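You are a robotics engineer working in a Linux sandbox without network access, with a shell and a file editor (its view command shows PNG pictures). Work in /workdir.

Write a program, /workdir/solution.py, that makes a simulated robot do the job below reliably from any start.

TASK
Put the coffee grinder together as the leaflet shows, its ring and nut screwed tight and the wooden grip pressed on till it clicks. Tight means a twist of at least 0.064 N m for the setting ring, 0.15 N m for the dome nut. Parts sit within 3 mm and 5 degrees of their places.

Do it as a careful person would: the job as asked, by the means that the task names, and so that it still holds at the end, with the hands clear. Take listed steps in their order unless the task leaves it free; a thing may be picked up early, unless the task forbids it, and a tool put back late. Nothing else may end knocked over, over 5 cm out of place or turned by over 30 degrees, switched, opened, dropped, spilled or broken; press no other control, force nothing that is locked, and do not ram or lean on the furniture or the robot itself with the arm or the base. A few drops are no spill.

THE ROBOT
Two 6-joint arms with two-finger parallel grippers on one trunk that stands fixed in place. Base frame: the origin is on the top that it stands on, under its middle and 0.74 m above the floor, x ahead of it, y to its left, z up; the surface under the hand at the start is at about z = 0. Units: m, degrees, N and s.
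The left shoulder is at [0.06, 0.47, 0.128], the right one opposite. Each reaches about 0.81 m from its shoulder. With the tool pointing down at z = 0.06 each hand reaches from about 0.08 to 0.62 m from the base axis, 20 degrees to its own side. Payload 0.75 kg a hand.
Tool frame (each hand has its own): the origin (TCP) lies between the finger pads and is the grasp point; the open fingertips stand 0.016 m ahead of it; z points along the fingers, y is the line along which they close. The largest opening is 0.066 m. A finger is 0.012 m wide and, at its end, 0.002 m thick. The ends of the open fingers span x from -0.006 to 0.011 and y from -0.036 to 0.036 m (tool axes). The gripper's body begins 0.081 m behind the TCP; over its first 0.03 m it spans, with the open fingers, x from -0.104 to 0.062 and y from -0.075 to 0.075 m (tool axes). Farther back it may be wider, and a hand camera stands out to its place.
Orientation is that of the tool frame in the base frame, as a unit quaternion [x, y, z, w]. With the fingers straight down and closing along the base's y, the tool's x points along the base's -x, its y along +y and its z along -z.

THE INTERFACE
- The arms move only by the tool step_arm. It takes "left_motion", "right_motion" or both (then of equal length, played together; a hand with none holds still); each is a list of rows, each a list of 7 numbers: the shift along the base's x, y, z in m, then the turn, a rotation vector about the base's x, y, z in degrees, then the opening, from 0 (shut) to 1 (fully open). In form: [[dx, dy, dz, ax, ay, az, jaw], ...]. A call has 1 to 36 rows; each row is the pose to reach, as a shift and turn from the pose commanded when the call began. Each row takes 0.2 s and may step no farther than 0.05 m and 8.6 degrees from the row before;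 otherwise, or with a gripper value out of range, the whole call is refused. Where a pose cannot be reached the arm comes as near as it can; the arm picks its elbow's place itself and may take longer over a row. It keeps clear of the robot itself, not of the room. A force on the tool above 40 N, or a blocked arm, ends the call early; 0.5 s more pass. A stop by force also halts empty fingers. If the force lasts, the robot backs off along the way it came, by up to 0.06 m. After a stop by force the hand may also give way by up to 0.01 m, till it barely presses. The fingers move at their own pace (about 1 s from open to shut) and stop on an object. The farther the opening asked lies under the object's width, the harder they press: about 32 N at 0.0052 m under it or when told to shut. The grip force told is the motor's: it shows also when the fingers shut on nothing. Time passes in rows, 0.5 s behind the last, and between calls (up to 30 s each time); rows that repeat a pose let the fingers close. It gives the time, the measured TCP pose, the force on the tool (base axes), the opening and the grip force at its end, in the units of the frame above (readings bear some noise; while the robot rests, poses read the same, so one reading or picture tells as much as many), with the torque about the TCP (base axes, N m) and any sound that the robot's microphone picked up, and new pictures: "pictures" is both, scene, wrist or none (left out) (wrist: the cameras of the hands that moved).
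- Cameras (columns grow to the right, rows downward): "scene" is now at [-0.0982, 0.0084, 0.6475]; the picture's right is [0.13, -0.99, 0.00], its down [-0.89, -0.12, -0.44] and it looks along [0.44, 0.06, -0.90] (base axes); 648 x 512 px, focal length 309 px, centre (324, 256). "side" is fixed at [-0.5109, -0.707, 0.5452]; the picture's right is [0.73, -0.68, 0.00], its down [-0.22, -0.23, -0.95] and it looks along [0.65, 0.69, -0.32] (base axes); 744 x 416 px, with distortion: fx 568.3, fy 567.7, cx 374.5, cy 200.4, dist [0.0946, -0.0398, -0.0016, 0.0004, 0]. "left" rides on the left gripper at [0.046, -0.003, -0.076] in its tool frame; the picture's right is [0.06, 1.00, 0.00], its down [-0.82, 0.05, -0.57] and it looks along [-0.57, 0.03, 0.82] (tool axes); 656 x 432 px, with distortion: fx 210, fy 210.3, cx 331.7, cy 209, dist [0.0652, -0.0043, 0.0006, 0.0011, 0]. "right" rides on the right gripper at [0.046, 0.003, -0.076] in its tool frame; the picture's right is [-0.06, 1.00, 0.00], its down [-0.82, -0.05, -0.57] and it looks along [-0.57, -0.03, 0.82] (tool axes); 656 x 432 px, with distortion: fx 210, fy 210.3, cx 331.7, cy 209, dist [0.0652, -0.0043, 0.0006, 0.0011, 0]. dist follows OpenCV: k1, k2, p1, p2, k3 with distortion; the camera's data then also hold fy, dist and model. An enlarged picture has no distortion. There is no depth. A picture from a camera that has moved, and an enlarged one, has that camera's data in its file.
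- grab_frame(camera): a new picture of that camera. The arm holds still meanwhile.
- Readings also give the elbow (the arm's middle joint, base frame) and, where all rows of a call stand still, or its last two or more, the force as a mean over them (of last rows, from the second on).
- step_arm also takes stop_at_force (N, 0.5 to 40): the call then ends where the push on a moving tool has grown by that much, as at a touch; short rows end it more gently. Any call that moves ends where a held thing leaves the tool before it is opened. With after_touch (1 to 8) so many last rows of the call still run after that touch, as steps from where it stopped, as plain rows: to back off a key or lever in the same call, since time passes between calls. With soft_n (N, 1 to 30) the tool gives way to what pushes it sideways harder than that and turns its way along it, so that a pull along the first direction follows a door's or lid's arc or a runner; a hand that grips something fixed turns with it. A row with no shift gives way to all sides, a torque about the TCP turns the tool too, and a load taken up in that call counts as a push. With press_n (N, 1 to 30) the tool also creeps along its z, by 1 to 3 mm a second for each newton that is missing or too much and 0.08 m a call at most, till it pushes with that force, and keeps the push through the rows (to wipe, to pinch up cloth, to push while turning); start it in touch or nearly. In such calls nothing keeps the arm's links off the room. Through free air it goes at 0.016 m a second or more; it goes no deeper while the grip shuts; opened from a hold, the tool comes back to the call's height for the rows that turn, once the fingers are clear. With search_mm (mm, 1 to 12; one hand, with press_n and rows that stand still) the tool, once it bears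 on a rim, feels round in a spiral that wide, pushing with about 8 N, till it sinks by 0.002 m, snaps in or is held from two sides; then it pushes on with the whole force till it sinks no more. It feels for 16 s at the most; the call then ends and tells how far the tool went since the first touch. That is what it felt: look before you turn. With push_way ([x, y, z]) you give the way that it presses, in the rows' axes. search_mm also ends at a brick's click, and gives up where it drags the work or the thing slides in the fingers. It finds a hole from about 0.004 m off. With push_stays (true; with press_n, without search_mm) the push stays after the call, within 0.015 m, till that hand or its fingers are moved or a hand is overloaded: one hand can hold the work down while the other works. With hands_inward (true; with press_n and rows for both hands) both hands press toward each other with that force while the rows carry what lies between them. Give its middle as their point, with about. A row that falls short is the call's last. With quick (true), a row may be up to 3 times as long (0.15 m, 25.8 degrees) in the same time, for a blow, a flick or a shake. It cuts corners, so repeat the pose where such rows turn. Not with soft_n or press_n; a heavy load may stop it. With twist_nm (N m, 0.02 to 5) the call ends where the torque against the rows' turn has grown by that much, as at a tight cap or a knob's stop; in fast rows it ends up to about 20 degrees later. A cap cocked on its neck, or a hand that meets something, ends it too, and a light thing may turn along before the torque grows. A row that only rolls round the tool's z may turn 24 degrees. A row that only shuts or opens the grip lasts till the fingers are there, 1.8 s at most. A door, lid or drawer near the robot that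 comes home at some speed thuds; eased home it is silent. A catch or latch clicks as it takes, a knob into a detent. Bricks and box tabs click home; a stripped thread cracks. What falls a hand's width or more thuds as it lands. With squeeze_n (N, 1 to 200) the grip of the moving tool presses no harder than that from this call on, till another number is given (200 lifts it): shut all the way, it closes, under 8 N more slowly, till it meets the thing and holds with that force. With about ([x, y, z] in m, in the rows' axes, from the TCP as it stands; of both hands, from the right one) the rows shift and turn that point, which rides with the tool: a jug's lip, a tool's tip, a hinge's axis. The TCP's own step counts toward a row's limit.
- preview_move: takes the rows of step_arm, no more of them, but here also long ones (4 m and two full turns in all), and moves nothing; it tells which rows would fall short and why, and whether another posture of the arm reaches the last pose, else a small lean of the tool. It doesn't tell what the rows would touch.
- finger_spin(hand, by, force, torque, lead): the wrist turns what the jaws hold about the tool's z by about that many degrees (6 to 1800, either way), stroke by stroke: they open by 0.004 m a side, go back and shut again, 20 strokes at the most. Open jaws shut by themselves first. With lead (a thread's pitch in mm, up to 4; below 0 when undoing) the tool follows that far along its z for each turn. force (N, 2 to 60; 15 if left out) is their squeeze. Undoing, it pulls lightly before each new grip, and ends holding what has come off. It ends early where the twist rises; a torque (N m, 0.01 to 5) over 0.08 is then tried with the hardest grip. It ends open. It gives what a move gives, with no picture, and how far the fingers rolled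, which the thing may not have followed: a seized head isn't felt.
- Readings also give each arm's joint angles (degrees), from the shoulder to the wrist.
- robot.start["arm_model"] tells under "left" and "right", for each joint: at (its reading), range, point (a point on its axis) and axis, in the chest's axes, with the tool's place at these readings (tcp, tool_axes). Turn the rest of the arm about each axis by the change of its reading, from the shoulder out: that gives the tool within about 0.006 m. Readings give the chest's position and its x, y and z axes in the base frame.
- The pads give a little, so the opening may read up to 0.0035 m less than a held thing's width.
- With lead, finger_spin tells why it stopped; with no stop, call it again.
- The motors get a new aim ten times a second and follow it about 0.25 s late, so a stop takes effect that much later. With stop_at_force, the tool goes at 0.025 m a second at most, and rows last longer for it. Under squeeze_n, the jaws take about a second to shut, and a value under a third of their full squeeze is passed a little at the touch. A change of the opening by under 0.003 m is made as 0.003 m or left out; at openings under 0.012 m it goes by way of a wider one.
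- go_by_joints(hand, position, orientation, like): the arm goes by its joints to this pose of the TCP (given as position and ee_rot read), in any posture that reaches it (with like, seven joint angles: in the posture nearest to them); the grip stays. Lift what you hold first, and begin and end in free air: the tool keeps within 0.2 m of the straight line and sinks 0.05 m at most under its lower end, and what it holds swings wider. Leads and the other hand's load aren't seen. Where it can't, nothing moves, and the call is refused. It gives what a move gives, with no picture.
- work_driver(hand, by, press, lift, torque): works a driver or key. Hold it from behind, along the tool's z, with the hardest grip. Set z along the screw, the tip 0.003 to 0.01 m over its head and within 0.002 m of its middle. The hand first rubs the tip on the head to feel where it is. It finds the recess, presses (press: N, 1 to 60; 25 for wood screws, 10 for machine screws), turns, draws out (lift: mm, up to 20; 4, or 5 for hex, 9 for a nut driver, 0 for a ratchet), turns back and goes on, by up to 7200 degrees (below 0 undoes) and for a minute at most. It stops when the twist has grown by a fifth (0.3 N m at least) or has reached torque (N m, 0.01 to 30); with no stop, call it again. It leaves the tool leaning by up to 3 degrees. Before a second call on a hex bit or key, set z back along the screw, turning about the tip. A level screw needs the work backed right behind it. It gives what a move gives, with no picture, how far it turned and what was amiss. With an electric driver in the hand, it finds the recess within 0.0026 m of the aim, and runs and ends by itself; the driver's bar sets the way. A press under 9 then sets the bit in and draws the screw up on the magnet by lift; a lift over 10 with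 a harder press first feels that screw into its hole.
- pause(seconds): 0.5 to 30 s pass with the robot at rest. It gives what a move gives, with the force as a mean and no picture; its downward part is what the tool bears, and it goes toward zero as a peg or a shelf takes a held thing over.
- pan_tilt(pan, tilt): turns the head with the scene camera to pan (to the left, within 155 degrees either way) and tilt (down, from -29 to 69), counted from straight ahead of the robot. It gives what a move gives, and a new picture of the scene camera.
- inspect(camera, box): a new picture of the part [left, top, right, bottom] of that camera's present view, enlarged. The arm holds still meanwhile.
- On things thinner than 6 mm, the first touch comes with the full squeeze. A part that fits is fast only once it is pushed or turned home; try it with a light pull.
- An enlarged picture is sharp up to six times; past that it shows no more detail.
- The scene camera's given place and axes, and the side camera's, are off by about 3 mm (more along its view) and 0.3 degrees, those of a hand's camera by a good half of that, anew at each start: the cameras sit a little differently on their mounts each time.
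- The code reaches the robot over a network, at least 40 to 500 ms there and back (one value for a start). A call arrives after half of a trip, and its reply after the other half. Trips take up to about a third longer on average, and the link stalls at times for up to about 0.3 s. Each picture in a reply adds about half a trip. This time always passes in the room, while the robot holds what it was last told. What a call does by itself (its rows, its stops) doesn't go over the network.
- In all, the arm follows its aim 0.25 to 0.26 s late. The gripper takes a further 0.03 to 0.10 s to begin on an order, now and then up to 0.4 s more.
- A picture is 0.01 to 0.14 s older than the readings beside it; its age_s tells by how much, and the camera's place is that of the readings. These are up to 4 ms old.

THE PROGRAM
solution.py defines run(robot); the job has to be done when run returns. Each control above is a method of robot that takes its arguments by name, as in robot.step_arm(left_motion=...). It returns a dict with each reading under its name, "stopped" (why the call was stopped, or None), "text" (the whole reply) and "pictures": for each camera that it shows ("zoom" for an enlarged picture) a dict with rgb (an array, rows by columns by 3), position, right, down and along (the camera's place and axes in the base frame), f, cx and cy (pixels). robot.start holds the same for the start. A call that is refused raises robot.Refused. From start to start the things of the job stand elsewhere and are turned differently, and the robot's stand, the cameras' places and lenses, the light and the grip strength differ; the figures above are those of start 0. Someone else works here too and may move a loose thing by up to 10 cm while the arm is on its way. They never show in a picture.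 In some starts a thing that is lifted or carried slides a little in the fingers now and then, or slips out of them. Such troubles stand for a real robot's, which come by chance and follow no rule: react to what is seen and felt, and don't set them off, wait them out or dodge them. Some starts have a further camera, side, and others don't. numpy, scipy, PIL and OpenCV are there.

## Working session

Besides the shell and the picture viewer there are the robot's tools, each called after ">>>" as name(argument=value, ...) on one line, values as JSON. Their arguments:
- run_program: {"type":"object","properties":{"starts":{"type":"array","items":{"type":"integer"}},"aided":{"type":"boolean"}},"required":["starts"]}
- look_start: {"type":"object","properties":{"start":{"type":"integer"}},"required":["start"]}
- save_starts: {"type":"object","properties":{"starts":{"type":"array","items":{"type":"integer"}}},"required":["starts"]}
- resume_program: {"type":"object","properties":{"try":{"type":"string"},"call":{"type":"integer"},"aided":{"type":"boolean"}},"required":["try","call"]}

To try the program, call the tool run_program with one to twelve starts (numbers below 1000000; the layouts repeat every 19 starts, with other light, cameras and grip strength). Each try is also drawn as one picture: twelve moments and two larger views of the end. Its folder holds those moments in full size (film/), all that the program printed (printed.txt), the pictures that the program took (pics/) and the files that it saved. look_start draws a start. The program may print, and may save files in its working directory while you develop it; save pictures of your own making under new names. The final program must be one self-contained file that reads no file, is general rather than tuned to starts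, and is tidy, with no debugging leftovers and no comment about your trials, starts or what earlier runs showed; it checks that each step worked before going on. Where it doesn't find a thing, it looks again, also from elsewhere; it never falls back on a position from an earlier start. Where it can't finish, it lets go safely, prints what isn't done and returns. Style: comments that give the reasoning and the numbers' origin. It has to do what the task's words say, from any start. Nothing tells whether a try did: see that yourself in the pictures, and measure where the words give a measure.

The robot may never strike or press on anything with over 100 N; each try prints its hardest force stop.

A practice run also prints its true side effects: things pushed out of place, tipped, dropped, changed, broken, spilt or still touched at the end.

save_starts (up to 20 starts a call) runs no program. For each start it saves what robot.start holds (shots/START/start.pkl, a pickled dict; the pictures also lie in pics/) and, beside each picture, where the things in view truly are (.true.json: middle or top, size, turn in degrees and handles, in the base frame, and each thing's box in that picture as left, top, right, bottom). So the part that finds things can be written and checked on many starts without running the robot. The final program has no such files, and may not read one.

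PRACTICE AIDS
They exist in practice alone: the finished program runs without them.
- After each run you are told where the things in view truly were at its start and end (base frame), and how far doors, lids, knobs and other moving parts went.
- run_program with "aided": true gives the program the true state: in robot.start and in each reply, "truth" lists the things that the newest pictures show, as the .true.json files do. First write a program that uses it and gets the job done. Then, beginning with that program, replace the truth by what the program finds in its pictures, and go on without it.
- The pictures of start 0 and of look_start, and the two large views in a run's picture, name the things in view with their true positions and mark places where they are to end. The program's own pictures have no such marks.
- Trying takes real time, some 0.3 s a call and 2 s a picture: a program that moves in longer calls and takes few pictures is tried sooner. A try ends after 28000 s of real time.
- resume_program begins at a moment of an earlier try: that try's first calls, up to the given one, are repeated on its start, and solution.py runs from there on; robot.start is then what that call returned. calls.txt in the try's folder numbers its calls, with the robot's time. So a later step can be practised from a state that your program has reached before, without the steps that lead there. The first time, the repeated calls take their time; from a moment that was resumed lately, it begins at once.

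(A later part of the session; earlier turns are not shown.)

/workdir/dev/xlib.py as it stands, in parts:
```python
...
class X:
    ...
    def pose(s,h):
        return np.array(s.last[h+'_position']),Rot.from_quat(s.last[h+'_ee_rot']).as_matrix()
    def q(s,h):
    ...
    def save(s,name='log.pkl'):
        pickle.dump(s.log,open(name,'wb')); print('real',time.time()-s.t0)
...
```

```bash
cd /workdir/dev; cat > data.py <<'EOF'
import pickle,glob,numpy as np
from PIL import Image, ImageDraw
def shots(run):
    L=pickle.load(open(f'/workdir/runs/{run}/log.pkl','rb'))
    out=[]; truth={}
    for e in L:
        for t in e['reply'].get('truth',[]) or []: truth[t['name']]=t
    for i,e in enumerate(L):
        for c,p in (e['reply'].get('pictures') or {}).items():
            out.append(dict(run=run,i=i,tag=e['tag'],cam=e['args'].get('camera',c),kind=c,pic=p,state=e['state'],truth=truth))
    return out
def sheet(ims,path,cols=3,size=(640,421),labels=None):
    rows=(len(ims)+cols-1)//cols
    W=Image.new('RGB',(size[0]*cols,size[1]*rows))
    for i,im in enumerate(ims):
        im=Image.fromarray(im) if isinstance(im,np.ndarray) else im
        k=min(size[0]/im.size[0],size[1]/im.size[1])
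        im=im.resize((int(im.size[0]*k),int(im.size[1]*k)),Image.LANCZOS)
        if labels: ImageDraw.Draw(im).text((4,4),str(labels[i]),fill=(255,0,0))
        W.paste(im,((i%cols)*size[0],(i//cols)*size[1]))
    W.save(path)
EOF
python3 - <<'EOF'
from data import *
S=shots('006_start11')
z=[s for s in S if s['kind']=='zoom' and s['cam']!='scene']
sheet([s['pic']['rgb'][::-1,::-1] for s in z],'../pics/a.png',labels=[s['tag'] for s in z])
z=[s for s in S if s['tag'] in('pair','gripper')]
sheet([s['pic']['rgb'] for s in z],'../pics/b.png',labels=[s['tag'] for s in z])
EOF
```

```text
(no output)
```

View /workdir/pics/a.png

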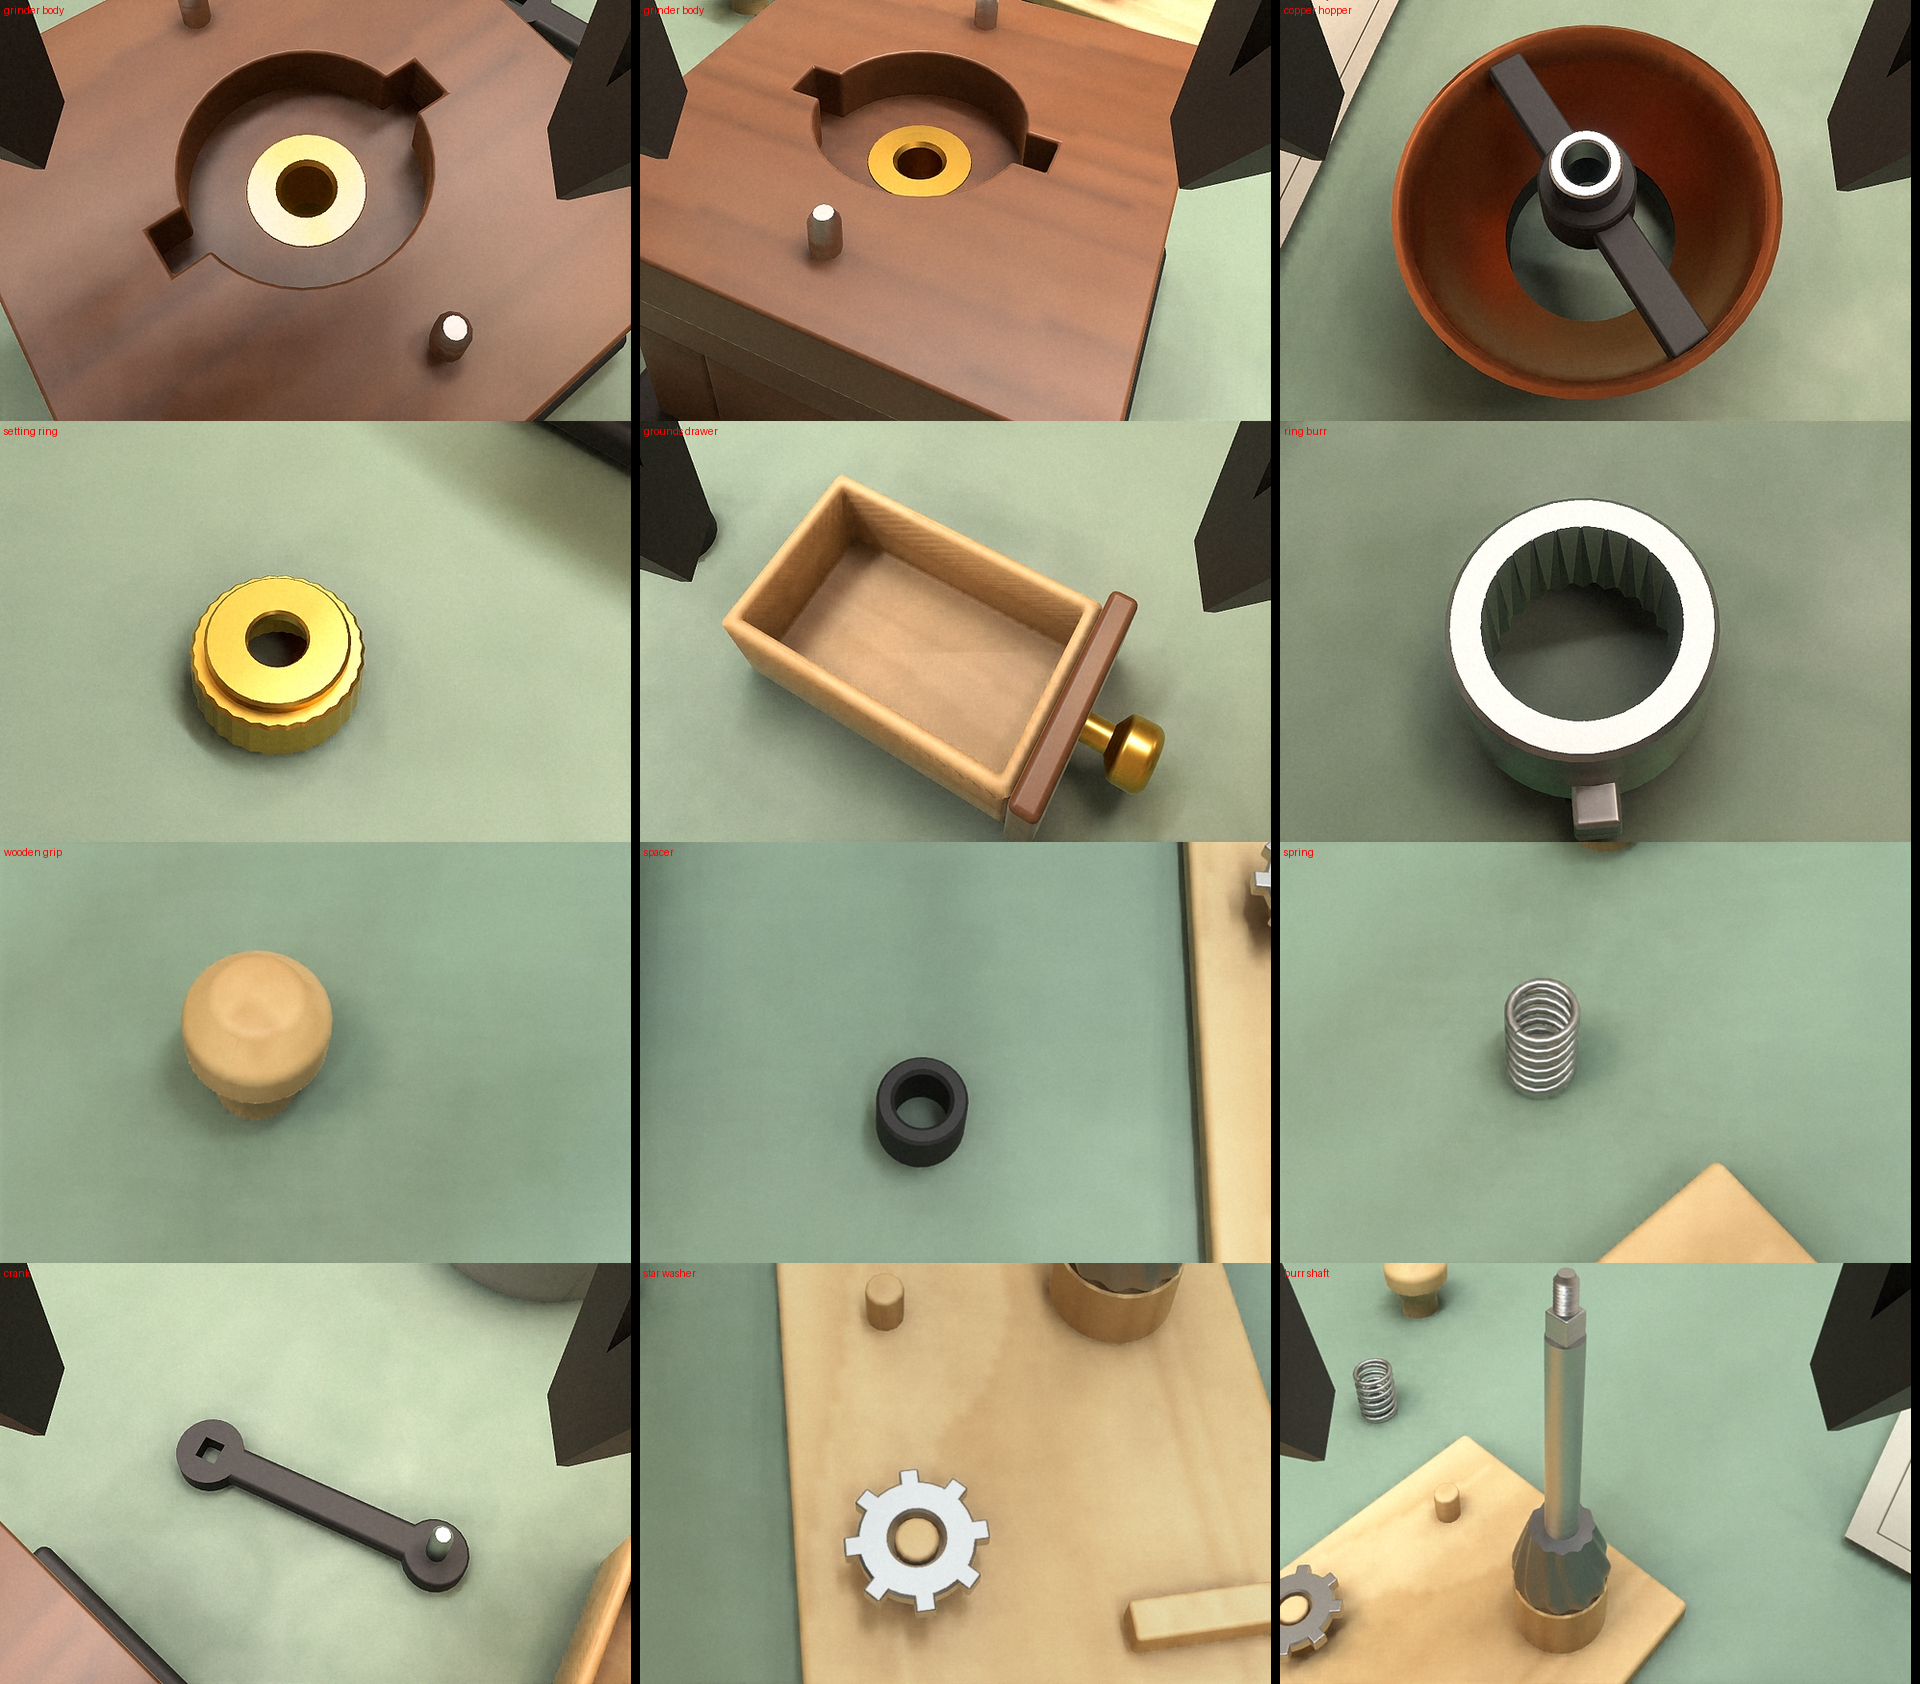

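View /workdir/pics/b.png

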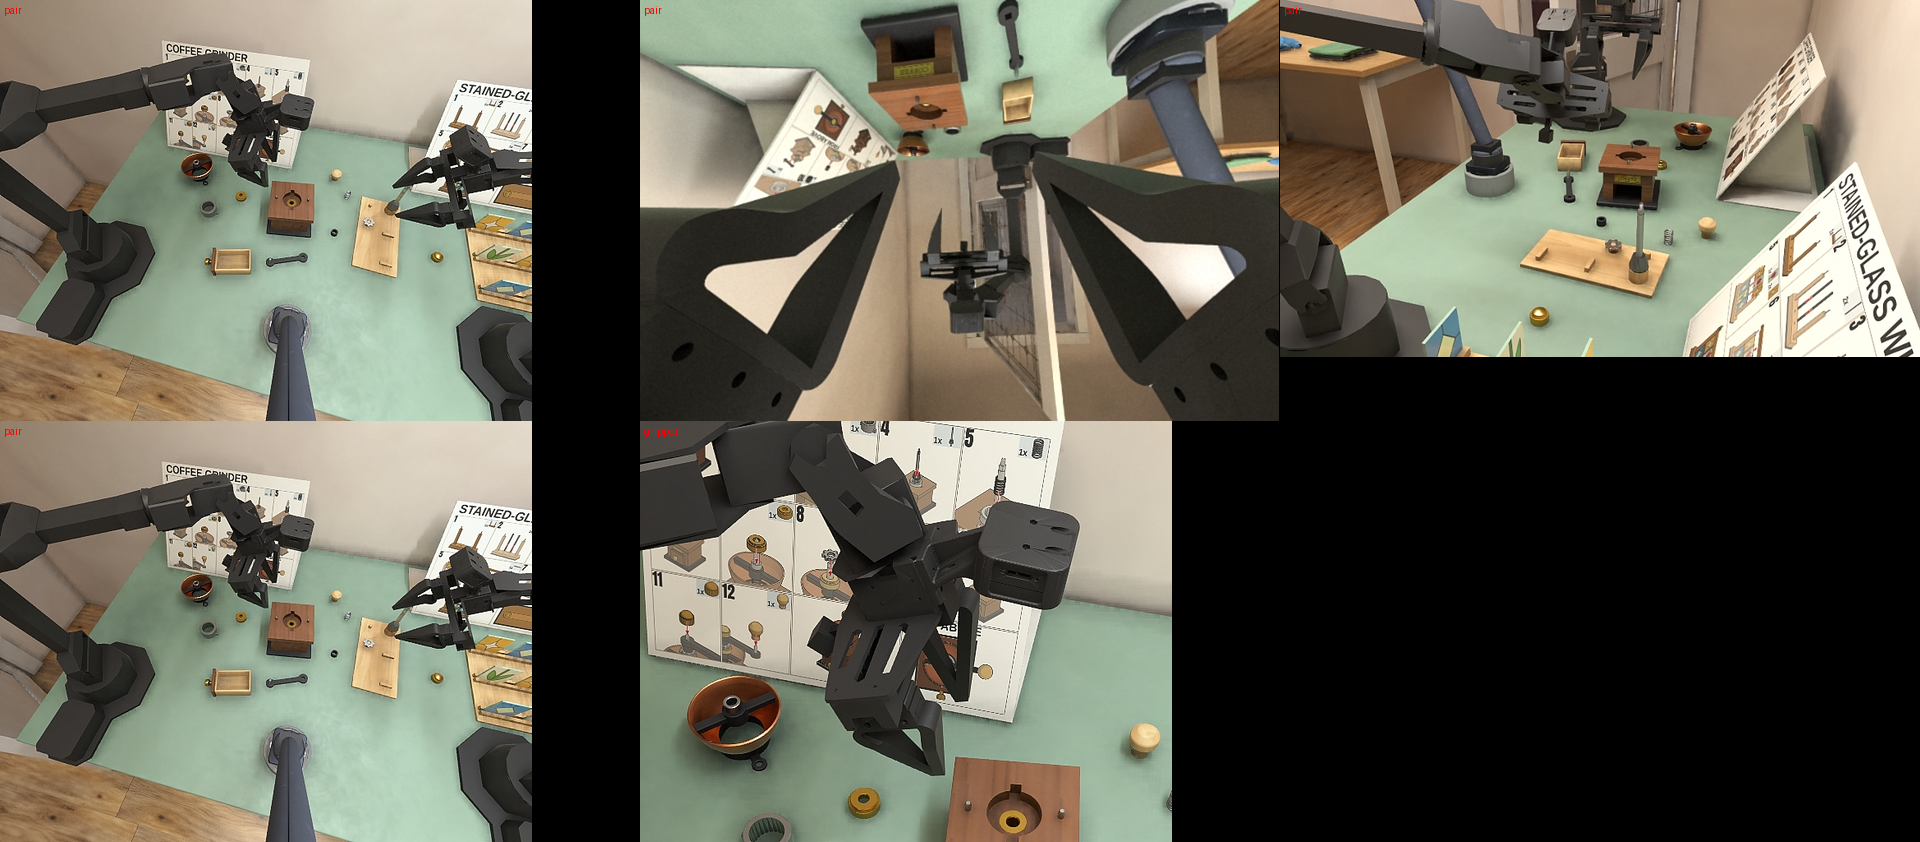

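```bash
cd /workdir/dev; cat > geo.py <<'EOF'
import numpy as np
import cv2
from scipy.spatial.transform import Rotation

rad, deg, norm = np.radians, np.degrees, np.linalg.norm
MM = 0.001
UP = np.array([0.0, 0.0, 1.0])


# ---------------------------------------------------------------------------------------------
# Poses, as 4 x 4 matrices
# ---------------------------------------------------------------------------------------------

def rot(vector):
    return cv2.Rodrigues(np.asarray(vector, float))[0]


def rotvec(matrix):
    return Rotation.from_matrix(matrix[:3, :3]).as_rotvec()


def pose(position=(0, 0, 0), axes=None):
    out = np.eye(4)
    out[:3, 3] = position
    if axes is not None:
        out[:3, :3] = axes
    return out


def rx(angle):
    c, s = np.cos(angle), np.sin(angle)
    return np.array([[1, 0, 0], [0, c, -s], [0, s, c]])


def ry(angle):
    c, s = np.cos(angle), np.sin(angle)
    return np.array([[c, 0, s], [0, 1, 0], [-s, 0, c]])


def rz(angle):
    c, s = np.cos(angle), np.sin(angle)
    return np.array([[c, -s, 0], [s, c, 0], [0, 0, 1]])


def inv(frame):
    return pose(-frame[:3, :3].T @ frame[:3, 3], frame[:3, :3].T)


def apply(frame, points):
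    return np.asarray(points, float) @ frame[:3, :3].T + frame[:3, 3]


def shifted(frame, shift):
    return pose(frame[:3, 3] + shift, frame[:3, :3])


def nudged(frame, step, about=None):
    """The frame after a shift step[:3] and a turn step[3:] about a point (its origin if none is given)."""
    about = frame[:3, 3] if about is None else about
    turn = rot(step[3:])
    return pose(turn @ (frame[:3, 3] - about) + about + step[:3], turn @ frame[:3, :3])


def gap(start, end):
    """The step that takes one frame to another, in the form that nudged() takes."""
    return np.r_[end[:3, 3] - start[:3, 3], rotvec(end[:3, :3] @ start[:3, :3].T)]


def wrap(angle, period=2 * np.pi):
    return (angle + period / 2) % period - period / 2


def unit(vector):
    return np.asarray(vector, float) / (norm(vector, axis=-1, keepdims=True) + 1e-12)


def bearing(vector):
    return np.arctan2(vector[1], vector[0])


def yaw_of(frame):
    return bearing(frame[:3, 0])


def lean_of(frame):
    return np.arccos(np.clip(frame[2, 2], -1, 1))


def turn_between(a, b):
    """The shortest rotation that takes the direction a to the direction b."""
    return rot(unit(np.cross(a, b)) * np.arctan2(norm(np.cross(a, b)), np.dot(a, b)))
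EOF
cat > vis.py <<'EOF'
from geo import *
# ---------------------------------------------------------------------------------------------
# Shapes. Each solid is a stack of closed contours (mm) with equally many corners.
# ---------------------------------------------------------------------------------------------

def circle(radius, z, n=40):
    # The corners stand a little proud, so that the polygon's mean radius is the true one.
    angle = np.arange(n) * 2 * np.pi / n
    radius = radius * (1 + (np.pi / n) ** 2 / 3)
    return np.column_stack([radius * np.cos(angle), radius * np.sin(angle), np.full(n, z)])


def lathe(profile, at=(0, 0, 0), n=40, axes=np.eye(3)):
    """A turned solid; the profile of (radius, z) runs outward, up and back in."""
    return np.array([circle(r, z, n) for r, z in profile]) @ axes.T + at


def level(outline, z):
    return np.column_stack([outline, np.full(len(outline), z)])


def slab(x0, x1, y0, y1, z0, z1, bevel=0.0):
    def outline(inset):
        return np.array([(x0 + inset, y0 + inset), (x1 - inset, y0 + inset), (x1 - inset, y1 - inset), (x0 + inset, y1 - inset)])
    middle = np.tile([(x0 + x1) / 2, (y0 + y1) / 2], (4, 1))
    sides = [(0, z0), (0, z1 - bevel), (bevel, z1)] if bevel else [(0, z0), (0, z1)]
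    return np.array([level(middle, z0)] + [level(outline(i), z) for i, z in sides] + [level(middle, z1)])


def onto_square(outline, half):
    """For each corner of an outline the point of a square on the same ray from the middle."""
    return outline * half / np.abs(outline).max(axis=1, keepdims=True)


class Shape:
    """A mesh that knows which of its edges show in a picture."""

    def __init__(self, *solids):
        corners, quads, edges, sides, self.solid_of = [], [], [], [], []
        v0 = f0 = 0
        for k, solid in enumerate(solids):
            m, n = solid.shape[:2]
            v = v0 + np.arange(m * n).reshape(m, n)
            f = f0 + np.arange((m - 1) * n).reshape(m - 1, n)
            w = np.roll(v, -1, axis=1)
            corners.append(solid.reshape(-1, 3) * MM)
            quads.append(np.stack([v[:-1], w[:-1], w[1:], v[1:]], -1).reshape(-1, 4))
            around = np.r_[f[-1:], f, f[:1]] if np.allclose(solid[0], solid[-1]) else np.r_[f[:1], f, f[-1:]]
            edges += [np.stack([v[:-1], v[1:]], -1).reshape(-1, 2), np.stack([v[:-1], w[:-1]], -1).reshape(-1, 2)]
            sides += [np.stack([f, np.roll(f, 1, axis=1)], -1).reshape(-1, 2), np.stack([around[:-2], around[1:-1]], -1).reshape(-1, 2)]
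            v0, f0 = v0 + m * n, f0 + (m - 1) * n
        self.corners, quads = np.concatenate(corners), np.concatenate(quads)
        edges, sides = np.concatenate(edges), np.concatenate(sides)
        q = self.corners[quads]
        across = np.cross(q[:, 2] - q[:, 0], q[:, 3] - q[:, 1])
        self.normals = unit(across * 1e6)
        self.offsets = np.sum(self.normals * q.mean(axis=1), axis=1)
        keep = (norm(np.diff(self.corners[edges], axis=1)[:, 0], axis=1) > 1e-6) & (norm(across, axis=1)[sides] > 1e-12).all(axis=1)
        bend = np.sum(self.normals[sides[:, 0]] * self.normals[sides[:, 1]], axis=1)
        keep &= bend < 0.9999
        self.edges, self.sides, self.sharp = edges[keep], sides[keep], bend[keep] < np.cos(rad(38))
        triangles = np.r_[quads[:, [0, 1, 2]], quads[:, [0, 2, 3]]]
        t = self.corners[triangles]
        self.triangles = triangles[norm(np.cross(t[:, 1] - t[:, 0], t[:, 2] - t[:, 0]), axis=1) > 1e-12]
        low, high = self.corners.min(axis=0), self.corners.max(axis=0)
        self.middle, self.size = (low + high) / 2, high - low
        self.reach = norm(self.corners - self.middle, axis=1).max()

    def outline(self, eye, spacing):
        """Points on the creases and silhouettes that face the eye, and the edges' directions."""
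        front = (self.normals @ eye > self.offsets)[self.sides]
        rim = front[:, 0] != front[:, 1]
        use = np.flatnonzero(rim | (front[:, 0] & self.sharp))
        a, b = self.corners[self.edges[use, 0]], self.corners[self.edges[use, 1]]
        length = norm(b - a, axis=1) * norm(np.cross(unit(b - a), unit(a - eye)), axis=1)
        end = np.cumsum(length)
        at = np.arange(spacing / 2, end[-1], spacing)
        k = np.searchsorted(end, at)
        share = 1 - (end[k] - at) / length[k]
        self.picked = use[k], share
        outward = unit(self.normals[self.sides[use[k]]].sum(axis=1))
        return a[k] + share[:, None] * (b - a)[k], unit(b - a)[k], outward, rim[use[k]]

    def hides(self, eye, points):
        """Which points lie behind the shape, seen from the eye (all in the shape's frame)."""
        hidden = np.zeros(len(points), bool)
        rays, to_middle = points - eye, self.middle - eye
        near = np.flatnonzero(norm(np.cross(unit(rays), to_middle), axis=1) < self.reach)
        if not len(near):
            return hidden
        a, b, c = (self.corners - eye)[self.triangles].transpose(1, 0, 2)
        planes = np.array([np.cross(a, b), np.cross(b, c), np.cross(c, a)])
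        volume = np.sum(planes[0] * c, axis=1)
        planes = (planes[:, volume < 0] / volume[volume < 0, None]).astype(np.float32)
        for chunk in np.array_split(near, 1 + len(near) // 200):
            # The ray as a mix of the corners' rays: no weight below zero means that it passes
            # through the triangle, and a sum above one that it ends behind it.
            u, v, w = rays[chunk].astype(np.float32) @ planes.transpose(0, 2, 1)
            hidden[chunk] = ((np.minimum(np.minimum(u, v), w) >= 0) & (u + v + w > 1.0005)).any(axis=1)
        return hidden


class Picture:
    """A picture without distortion, its lens, and the camera's pose as the robot gives it."""

    def __init__(self, data):
        self.rgb = np.ascontiguousarray(data['rgb'])
        self.f = np.array([data['f'], data.get('fy', data['f'])], float)
        self.centre = np.array([data['cx'], data['cy']], float) - PIXEL_ORIGIN
        if 'dist' in data:
            lens = np.array([[self.f[0], 0, self.centre[0]], [0, self.f[1], self.centre[1]], [0, 0, 1]])
            self.rgb = cv2.undistort(self.rgb, lens, np.array(data['dist'], float))
        axes = np.column_stack([data['right'], data['down'], data['along']])
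        self.pose = pose(data['position'], Rotation.from_matrix(axes).as_matrix())
        self.size = np.array(self.rgb.shape[1::-1])
        self._slopes = {}

    def pixels(self, points):
        """Where points given in the camera's frame show."""
        return points[..., :2] / np.maximum(points[..., 2:], 1e-4) * self.f + self.centre

    def inside(self, pixels, margin=0):
        return ((pixels >= margin) & (pixels <= self.size - 1 - margin)).all(axis=-1)

    def slopes(self, blur):
        """The colours' change per pixel along x and y. The root lifts dark edges to match bright ones."""
        if blur not in self._slopes:
            tone = cv2.GaussianBlur(np.sqrt(self.rgb.astype(np.float32) + 12), (0, 0), blur)
            self._slopes[blur] = [cv2.Scharr(tone, cv2.CV_32F, *axis) * (blur / 32) for axis in ((1, 0), (0, 1))]
        return self._slopes[blur]

    def edge_strength(self, pixels, normals, blur):
        """How sharply the colour changes across given lines at given pixels, less any change along them."""
        grid = pixels.astype(np.float32)
        gx, gy = (cv2.remap(g, grid[..., 0], grid[..., 1], cv2.INTER_LINEAR) for g in self.slopes(blur))
        nx, ny = normals[:, None, :1].astype(np.float32), normals[:, None, 1:].astype(np.float32)
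        return np.maximum(norm(gx * nx + gy * ny, axis=-1) - 1.5 * norm(gy * nx - gx * ny, axis=-1), 0)


PIXEL_ORIGIN = 0.5


class Outline:
    """The points of a shape's edges that a camera can see. All poses are in the camera's frame."""

    def __init__(self, picture, shape, frame, others=(), step=4.0, most=500):
        self.picture = picture
        eye = inv(frame)[:3, 3]
        spacing = step * norm(shape.middle - eye) / picture.f[0]
        points, along, outward, rim = shape.outline(eye, spacing)
        self.picked = shape.picked
        seen = apply(frame, points)
        keep = np.flatnonzero(picture.inside(picture.pixels(seen), 3) & (seen[:, 2] > 0.01))
        keep = keep[::1 + len(keep) // (2 * most)]
        lifted = points + 0.12 * MM * outward
        keep = keep[~shape.hides(eye, lifted[keep])]
        self.whole = len(keep)
        for other, other_frame in others:
            back = inv(other_frame)
            keep = keep[~other.hides(back[:3, 3], apply(back @ frame, lifted[keep]))]
        self.keep = keep
        self.points, self.along, self.rim = points[keep], along[keep], rim[keep]

    def project(self, frame):
        """The points in the camera's frame, their pixels and the edges' normals in the picture."""
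        seen = apply(frame, self.points)
        pixels = self.picture.pixels(seen)
        tangent = unit(self.picture.pixels(seen + 1e-4 * self.along @ frame[:3, :3].T) - pixels)
        return seen, pixels, tangent[:, ::-1] * [-1, 1]

    def match(self, frame, radius, blur):
        """For each point the likeliest edge across it: how far off it lies, its weight, and how
        that distance changes as the point moves."""
        seen, pixels, normals = self.project(frame)
        offsets = np.linspace(-radius, radius, 2 * int(np.ceil(radius / max(0.5, blur / 2))) + 1)
        strength = self.picture.edge_strength(pixels[:, None] + offsets[:, None] * normals[:, None], normals, blur)
        before, here, after = strength[:, :-2], strength[:, 1:-1], strength[:, 2:]
        clear = here ** 2 / (here ** 2 + EDGE_FLOOR ** 2)
        merit = ((here > before) & (here >= after)) * clear * here ** 0.3 * np.exp(-2.5 * (offsets[1:-1] / radius) ** 2)
        rows, best = np.arange(len(pixels)), merit.argmax(axis=1)
        b, h, a = before[rows, best], here[rows, best], after[rows, best]
        distance = offsets[best + 1] + (offsets[1] - offsets[0]) * np.clip((a - b) / (2 * (2 * h - a - b) + 1e-9), -0.5, 0.5)
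        weight = clear[rows, best] * (merit[rows, best] > 0)
        flat = normals * self.picture.f / seen[:, 2:]
        gain = np.column_stack([flat, -np.sum(flat * seen[:, :2], axis=1) / seen[:, 2]])
        return seen, distance, weight, gain


EDGE_FLOOR = 0.12
EOF
cat > parts0.py <<'EOF'
from vis import *
P0={}
def model(name,**d):
    def w(f): P0[name]=(f,d); return f
    return w
class NS(dict):
    __getattr__=dict.__getitem__
def build(name,d=None):
    f,d0=P0[name]; return Shape(*f(NS(d0 if d is None else d)))
def pocket(r,hw,out):
    a0=np.arcsin(hw/r); half=[(out,-hw),(out,hw)]
    ang=np.r_[np.linspace(a0,np.pi/4,5),np.linspace(np.pi/4,3*np.pi/4,13)[1:-1],np.linspace(3*np.pi/4,np.pi-a0,5)]
    half+= [(r*np.cos(a),r*np.sin(a)) for a in ang]
    half=np.array(half); return np.r_[half,-half]
@model('grinder body',pl=60,plh=9,w=50,top=55,z0=76,z1=88,r=23.8,hw=4.3,out=31,fl=75,br=12,bh=5.5,py=40,pr=3,ph=98,ow=26.5,oh=45)
def _(p):
    o=pocket(p.r,p.hw,p.out); sq=onto_square(o,p.top); c=o*0
    top=np.array([level(onto_square(o,40),p.z0),level(sq,p.z0),level(sq,p.z1),level(o,p.z1),level(o,p.fl),level(c,p.fl)])
    pin=[(0,p.z1),(p.pr,p.z1),(p.pr,p.ph-3),(p.pr*0.55,p.ph),(0,p.ph)]
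    return [slab(-p.pl,p.pl,-p.pl,p.pl,0,p.plh,0),top,
      slab(-p.w,-p.ow,-p.w,p.w,p.plh,p.oh),slab(p.ow,p.w,-p.w,p.w,p.plh,p.oh),slab(-p.ow-1,p.ow+1,35,p.w-.01,p.plh-1,p.oh+1),slab(-p.w,p.w,-p.w,p.w,p.oh,p.fl-1),
      lathe([(p.br,p.fl),(p.br,p.fl+0.2),(p.bh,p.fl+0.2),(p.bh,p.fl)],n=24),lathe(pin,(0,p.py,0),12),lathe(pin,(0,-p.py,0),12)]
@model('grounds drawer',w=25,yb=56.5,yf=-28,h=32,t=3.5,fw=30,ft=6,fh=40,kz=20,kr=9,sr=3.5,k0=-45,k1=-56.5,fl=3)
def _(p):
    def rect(i): return np.array([(-p.w+i,p.yf+i),(p.w-i,p.yf+i),(p.w-i,p.yb-i),(-p.w+i,p.yb-i)])
    c=rect(0)*0
    box=np.array([level(c,0),level(rect(0),0),level(rect(0),p.h),level(rect(p.t),p.h),level(rect(p.t),p.fl),level(c,p.fl)])
    knob=lathe([(0,-p.yf+p.ft),(p.sr,-p.yf+p.ft),(p.sr,-p.k0-2),(p.kr,-p.k0+1),(p.kr,-p.k1-2),(p.kr-3,-p.k1),(0,-p.k1)],(0,0,p.kz),20,rx(np.pi/2))
    return [box,slab(-p.fw,p.fw,p.yf-p.ft,p.yf,0,p.fh),knob]
@model('ring burr',R=23,r=17,h=24,c=0.8,lx=29.5,lw=3.5,lh=8,l0=0.)
def _(p):
    return [lathe([(p.r,0),(p.R-p.c,0),(p.R,p.c),(p.R,p.h-p.c),(p.R-p.c,p.h),(p.r,p.h),(p.r,0)]),slab(22,p.lx,-p.lw,p.lw,p.l0,p.lh),slab(-p.lx,-22,-p.lw,p.lw,p.l0,p.lh)]
@model('burr shaft',fr=4.5,z1=16,cr=15,z2=20,z3=42,ct=8.5,r=4.5,z4=117,s=3.5,z5=125,tr=3,top=134,tc=1)
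def _(p):
    return [lathe([(0,0),(p.fr,0),(p.fr,p.z1),(p.cr,p.z1),(p.cr,p.z2),(p.ct,p.z3),(p.r,p.z3),(p.r,p.z4-1),(p.r-1,p.z4),(0,p.z4)],n=24),slab(-p.s,p.s,-p.s,p.s,p.z4,p.z5),
      lathe([(0,p.z5),(p.tr,p.z5),(p.tr,p.top-p.tc),(p.tr-p.tc,p.top),(0,p.top)],n=20)]
@model('spring',R=8,r=6.4,h=23.5)
def _(p):
    return [lathe([(p.r,0),(p.R,0),(p.R,p.h),(p.r,p.h),(p.r,0)],n=28)]
@model('copper hopper',fr=27,fi=23.5,fh=12,R=47,Ri=44.5,h=46,rm=40,zm=26,hr=10,hz=50,sr=7,si=5.3,top=60,bw=4.5,bl=43,bz=46,er=7,ei=3.8,eh=3,ey=40,hb=34,nw=3.5,bt=5,rb=20)
def _(p):
    eye=[(p.ei,0),(p.er,0),(p.er,p.eh),(p.ei,p.eh),(p.ei,0)]
    return [lathe([(p.fi,0),(p.fr,0),(p.fr,p.fh),(p.rm,p.zm),(p.R,p.h-2),(p.R,p.h),(p.Ri,p.h),(p.rm-2,p.zm),(p.rb,p.fh),(p.fi,p.fh-1),(p.fi,0)],n=48),
      lathe([(p.si,p.hb),(p.hr,p.hb),(p.hr,p.hz),(p.sr,p.hz),(p.sr,p.top),(p.si,p.top),(p.si,p.hb)],n=28),slab(9,p.bl,-p.bw,p.bw,p.bz-p.bt,p.bz),slab(-p.bl,-9,-p.bw,p.bw,p.bz-p.bt,p.bz),
      lathe(eye,(0,p.ey,0),20),lathe(eye,(0,-p.ey,0),20),slab(-p.nw,p.nw,26,p.ey-5,0,p.eh),slab(-p.nw,p.nw,-p.ey+5,-26,0,p.eh)]
@model('setting ring',R=15,h1=10,R2=12.3,h=13,r=5.5)
def _(p):
    return [lathe([(7.5,0),(p.R,0),(p.R,p.h1),(p.R2,p.h1),(p.R2,p.h),(p.r,p.h),(p.r,p.h-2.5),(7.5,p.h-3),(7.5,0)],n=32)]
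@model('star washer',R=11,r=5.8,h=4,T=14,tw=1.6)
def _(p):
    return [lathe([(p.r,0),(p.R,0),(p.R,p.h),(p.r,p.h),(p.r,0)],n=32)]+[slab(p.R-0.3,p.T,-p.tw,p.tw,0,p.h)@rz(k*np.pi/4).T for k in range(8)]
@model('spacer',R=9,r=5.5,h=13,c=0.8,c2=0.4)
def _(p):
    return [lathe([(p.r+p.c,0),(p.R,0),(p.R,p.h-p.c2),(p.R-p.c2,p.h),(p.r+p.c,p.h),(p.r,p.h-p.c),(p.r,p.c),(p.r+p.c,0)],n=32)]
@model('crank',R=12,s=3.9,h=8,bw=6,b0=1,b1=7,L=85,R2=11,h2=8,pr=3,ph=25,z2=0.)
def _(p):
    o=circle(p.R,0,32)[:,:2]; sq=onto_square(o,p.s)
    return [np.array([level(sq,0),level(o,0),level(o,p.h),level(sq,p.h),level(sq,0)]),slab(10,p.L-9,-p.bw,p.bw,p.b0,p.b1),
      lathe([(0,p.z2),(p.R2,p.z2),(p.R2,p.h2),(0,p.h2)],(p.L,0,0),32),lathe([(0,p.h2),(p.pr,p.h2),(p.pr,p.ph-1.5),(p.pr-1,p.ph),(0,p.ph)],(p.L,0,0),16)]
@model('dome nut',R=12.7,h1=12,r1=11,z1=15,r2=7,z2=17.8,h=19,r0=12.3)
def _(p):
    return [lathe([(0,0),(p.R,0),(p.R,p.h1),(p.r0,p.h1+0.3),(p.r1,p.z1),(p.r2,p.z2),(0,p.h)],n=32)]
@model('wooden grip',r0=9,z0=1,r1=8.5,z1=10,R=15.5,z2=22,z3=29,r4=11,z4=34,h=36,r5=6)
def _(p):
    return [lathe([(0,0),(p.r0,0),(p.r1,p.z1),(p.R,p.z2),(p.R,p.z3),(p.r4,p.z4),(p.r5,p.h),(0,p.h)],n=32)]
@model('parts board',w=55,l=110,h=8,sx=25,sy=80,sr=15,sh=29,wx=-30,wy=20,px=-30,py=75,pr=4.5,ph=20,b1=0,b2=-65,bx0=10,bx1=40,bw=4,bh=16)
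def _(p):
    return [slab(-p.w,p.w,-p.l,p.l,0,p.h),lathe([(0,p.h),(p.sr,p.h),(p.sr,p.sh),(0,p.sh)],(p.sx,p.sy,0),24),lathe([(0,p.h),(p.pr,p.h),(p.pr,p.ph),(0,p.ph)],(p.px,p.py,0),16),
      slab(p.bx0,p.bx1,p.b1-p.bw,p.b1+p.bw,p.h,p.bh),slab(p.bx0,p.bx1,p.b2-p.bw,p.b2+p.bw,p.h,p.bh)]
def true_pose(t,shape):
    T=pose(t['centre'],rz(rad(t['yaw'])))
    T[:3,3]-=T[:3,:3]@(shape.middle*[1,1,0]); T[2,3]=t['foot_top_z'][0]
    return T
def draw(pic,items,scale=1,crop=None):
    im=cv2.resize(pic.rgb,None,fx=scale,fy=scale,interpolation=cv2.INTER_CUBIC)
    for sh,fr,oth in items:
        o=Outline(pic,sh,fr,oth,step=3/scale,most=3000)
        if not len(o.points): continue
        px=(o.project(fr)[1]+0.5)*scale-0.5
        for u,v in np.round(px).astype(int): im[v,u]=(255,0,255) 
    return im
EOF
cat > t1.py <<'EOF'
from parts0 import *; from data import *
S=shots('006_start18')
# pixel origin check: zoom vs base
base=[s for s in S if s['tag']=='base'][0]
for s in [s for s in S if s['kind']=='zoom'][:3]+[s for s in S if s['kind']=='zoom'][14:17]:
    b=base if s['cam']=='scene' else [t for t in S if t['i']==s['i']-1][0]
    B=Picture(b['pic']); Z=Picture(s['pic'])
    K=lambda p:np.array([[p.f[0],0,p.centre[0]],[0,p.f[1],p.centre[1]],[0,0,1]])
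    H=K(Z)@Z.pose[:3,:3].T@B.pose[:3,:3]@np.linalg.inv(K(B))
    w=cv2.warpPerspective(B.rgb,H,tuple(Z.size),flags=cv2.INTER_CUBIC)
    g=lambda a:cv2.cvtColor(a,cv2.COLOR_RGB2GRAY).astype(np.float32)
    M=np.eye(2,3,dtype=np.float32)
    cc,M=cv2.findTransformECC(cv2.GaussianBlur(g(Z.rgb),(0,0),4),g(w),M,cv2.MOTION_TRANSLATION)
    print(s['cam'],Z.f,Z.centre,np.abs(Z.pose-B.pose).max(),M[:,2]/(Z.f/B.f),cc)
ims=[]
for s in S:
    if s['kind']=='zoom' and s['cam']=='scene' and s['tag'] in P0 and s['tag'] not in('star washer',):
        sh=build(s['tag']); pic=Picture(s['pic']); T=inv(pic.pose)@true_pose(s['truth'][s['tag']],sh)
        im=draw(pic,[(sh,T,[])],2); u,v=pic.pixels(apply(T,sh.middle))*2; r=max(sh.reach*pic.f[0]/T[2,3]*2*1.0,110)
        ims.append(Image.fromarray(im).crop((u-r,v-r,u+r,v+r)))
sheet(ims,'../pics/a.png',4,(480,480))
EOF
python3 t1.py
```

```text
scene [1979.2 1979.2] [216.3 332.9] 8.704577346760334e-05 [-0.02912091 -0.06391736] 0.9785930092864626
scene [1994.6 1994.6] [ 875.5 -317.5] 8.704577346760334e-05 [-0.12751783 -0.08252941] 0.9500325534692995
scene [1994.6 1994.6] [599.5 336.5] 8.704577346760334e-05 [ 0.07807753 -0.04989845] 0.9711340169342116
left [774.3 774.3] [323.3 429.5] 9.999999999998899e-05 [ 0.03413006 -0.04249976] 0.9932278949411382
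left [774.3 774.3] [323.3 431.3] 0.0002999999999999947 [ 0.31558129 -0.02514712] 0.9924929706353447
left [1258.1 1258.1] [314.2 558.6] 0.00040000000000001146 [ 0.02875389 -0.27408598] 0.9631735709237437
```

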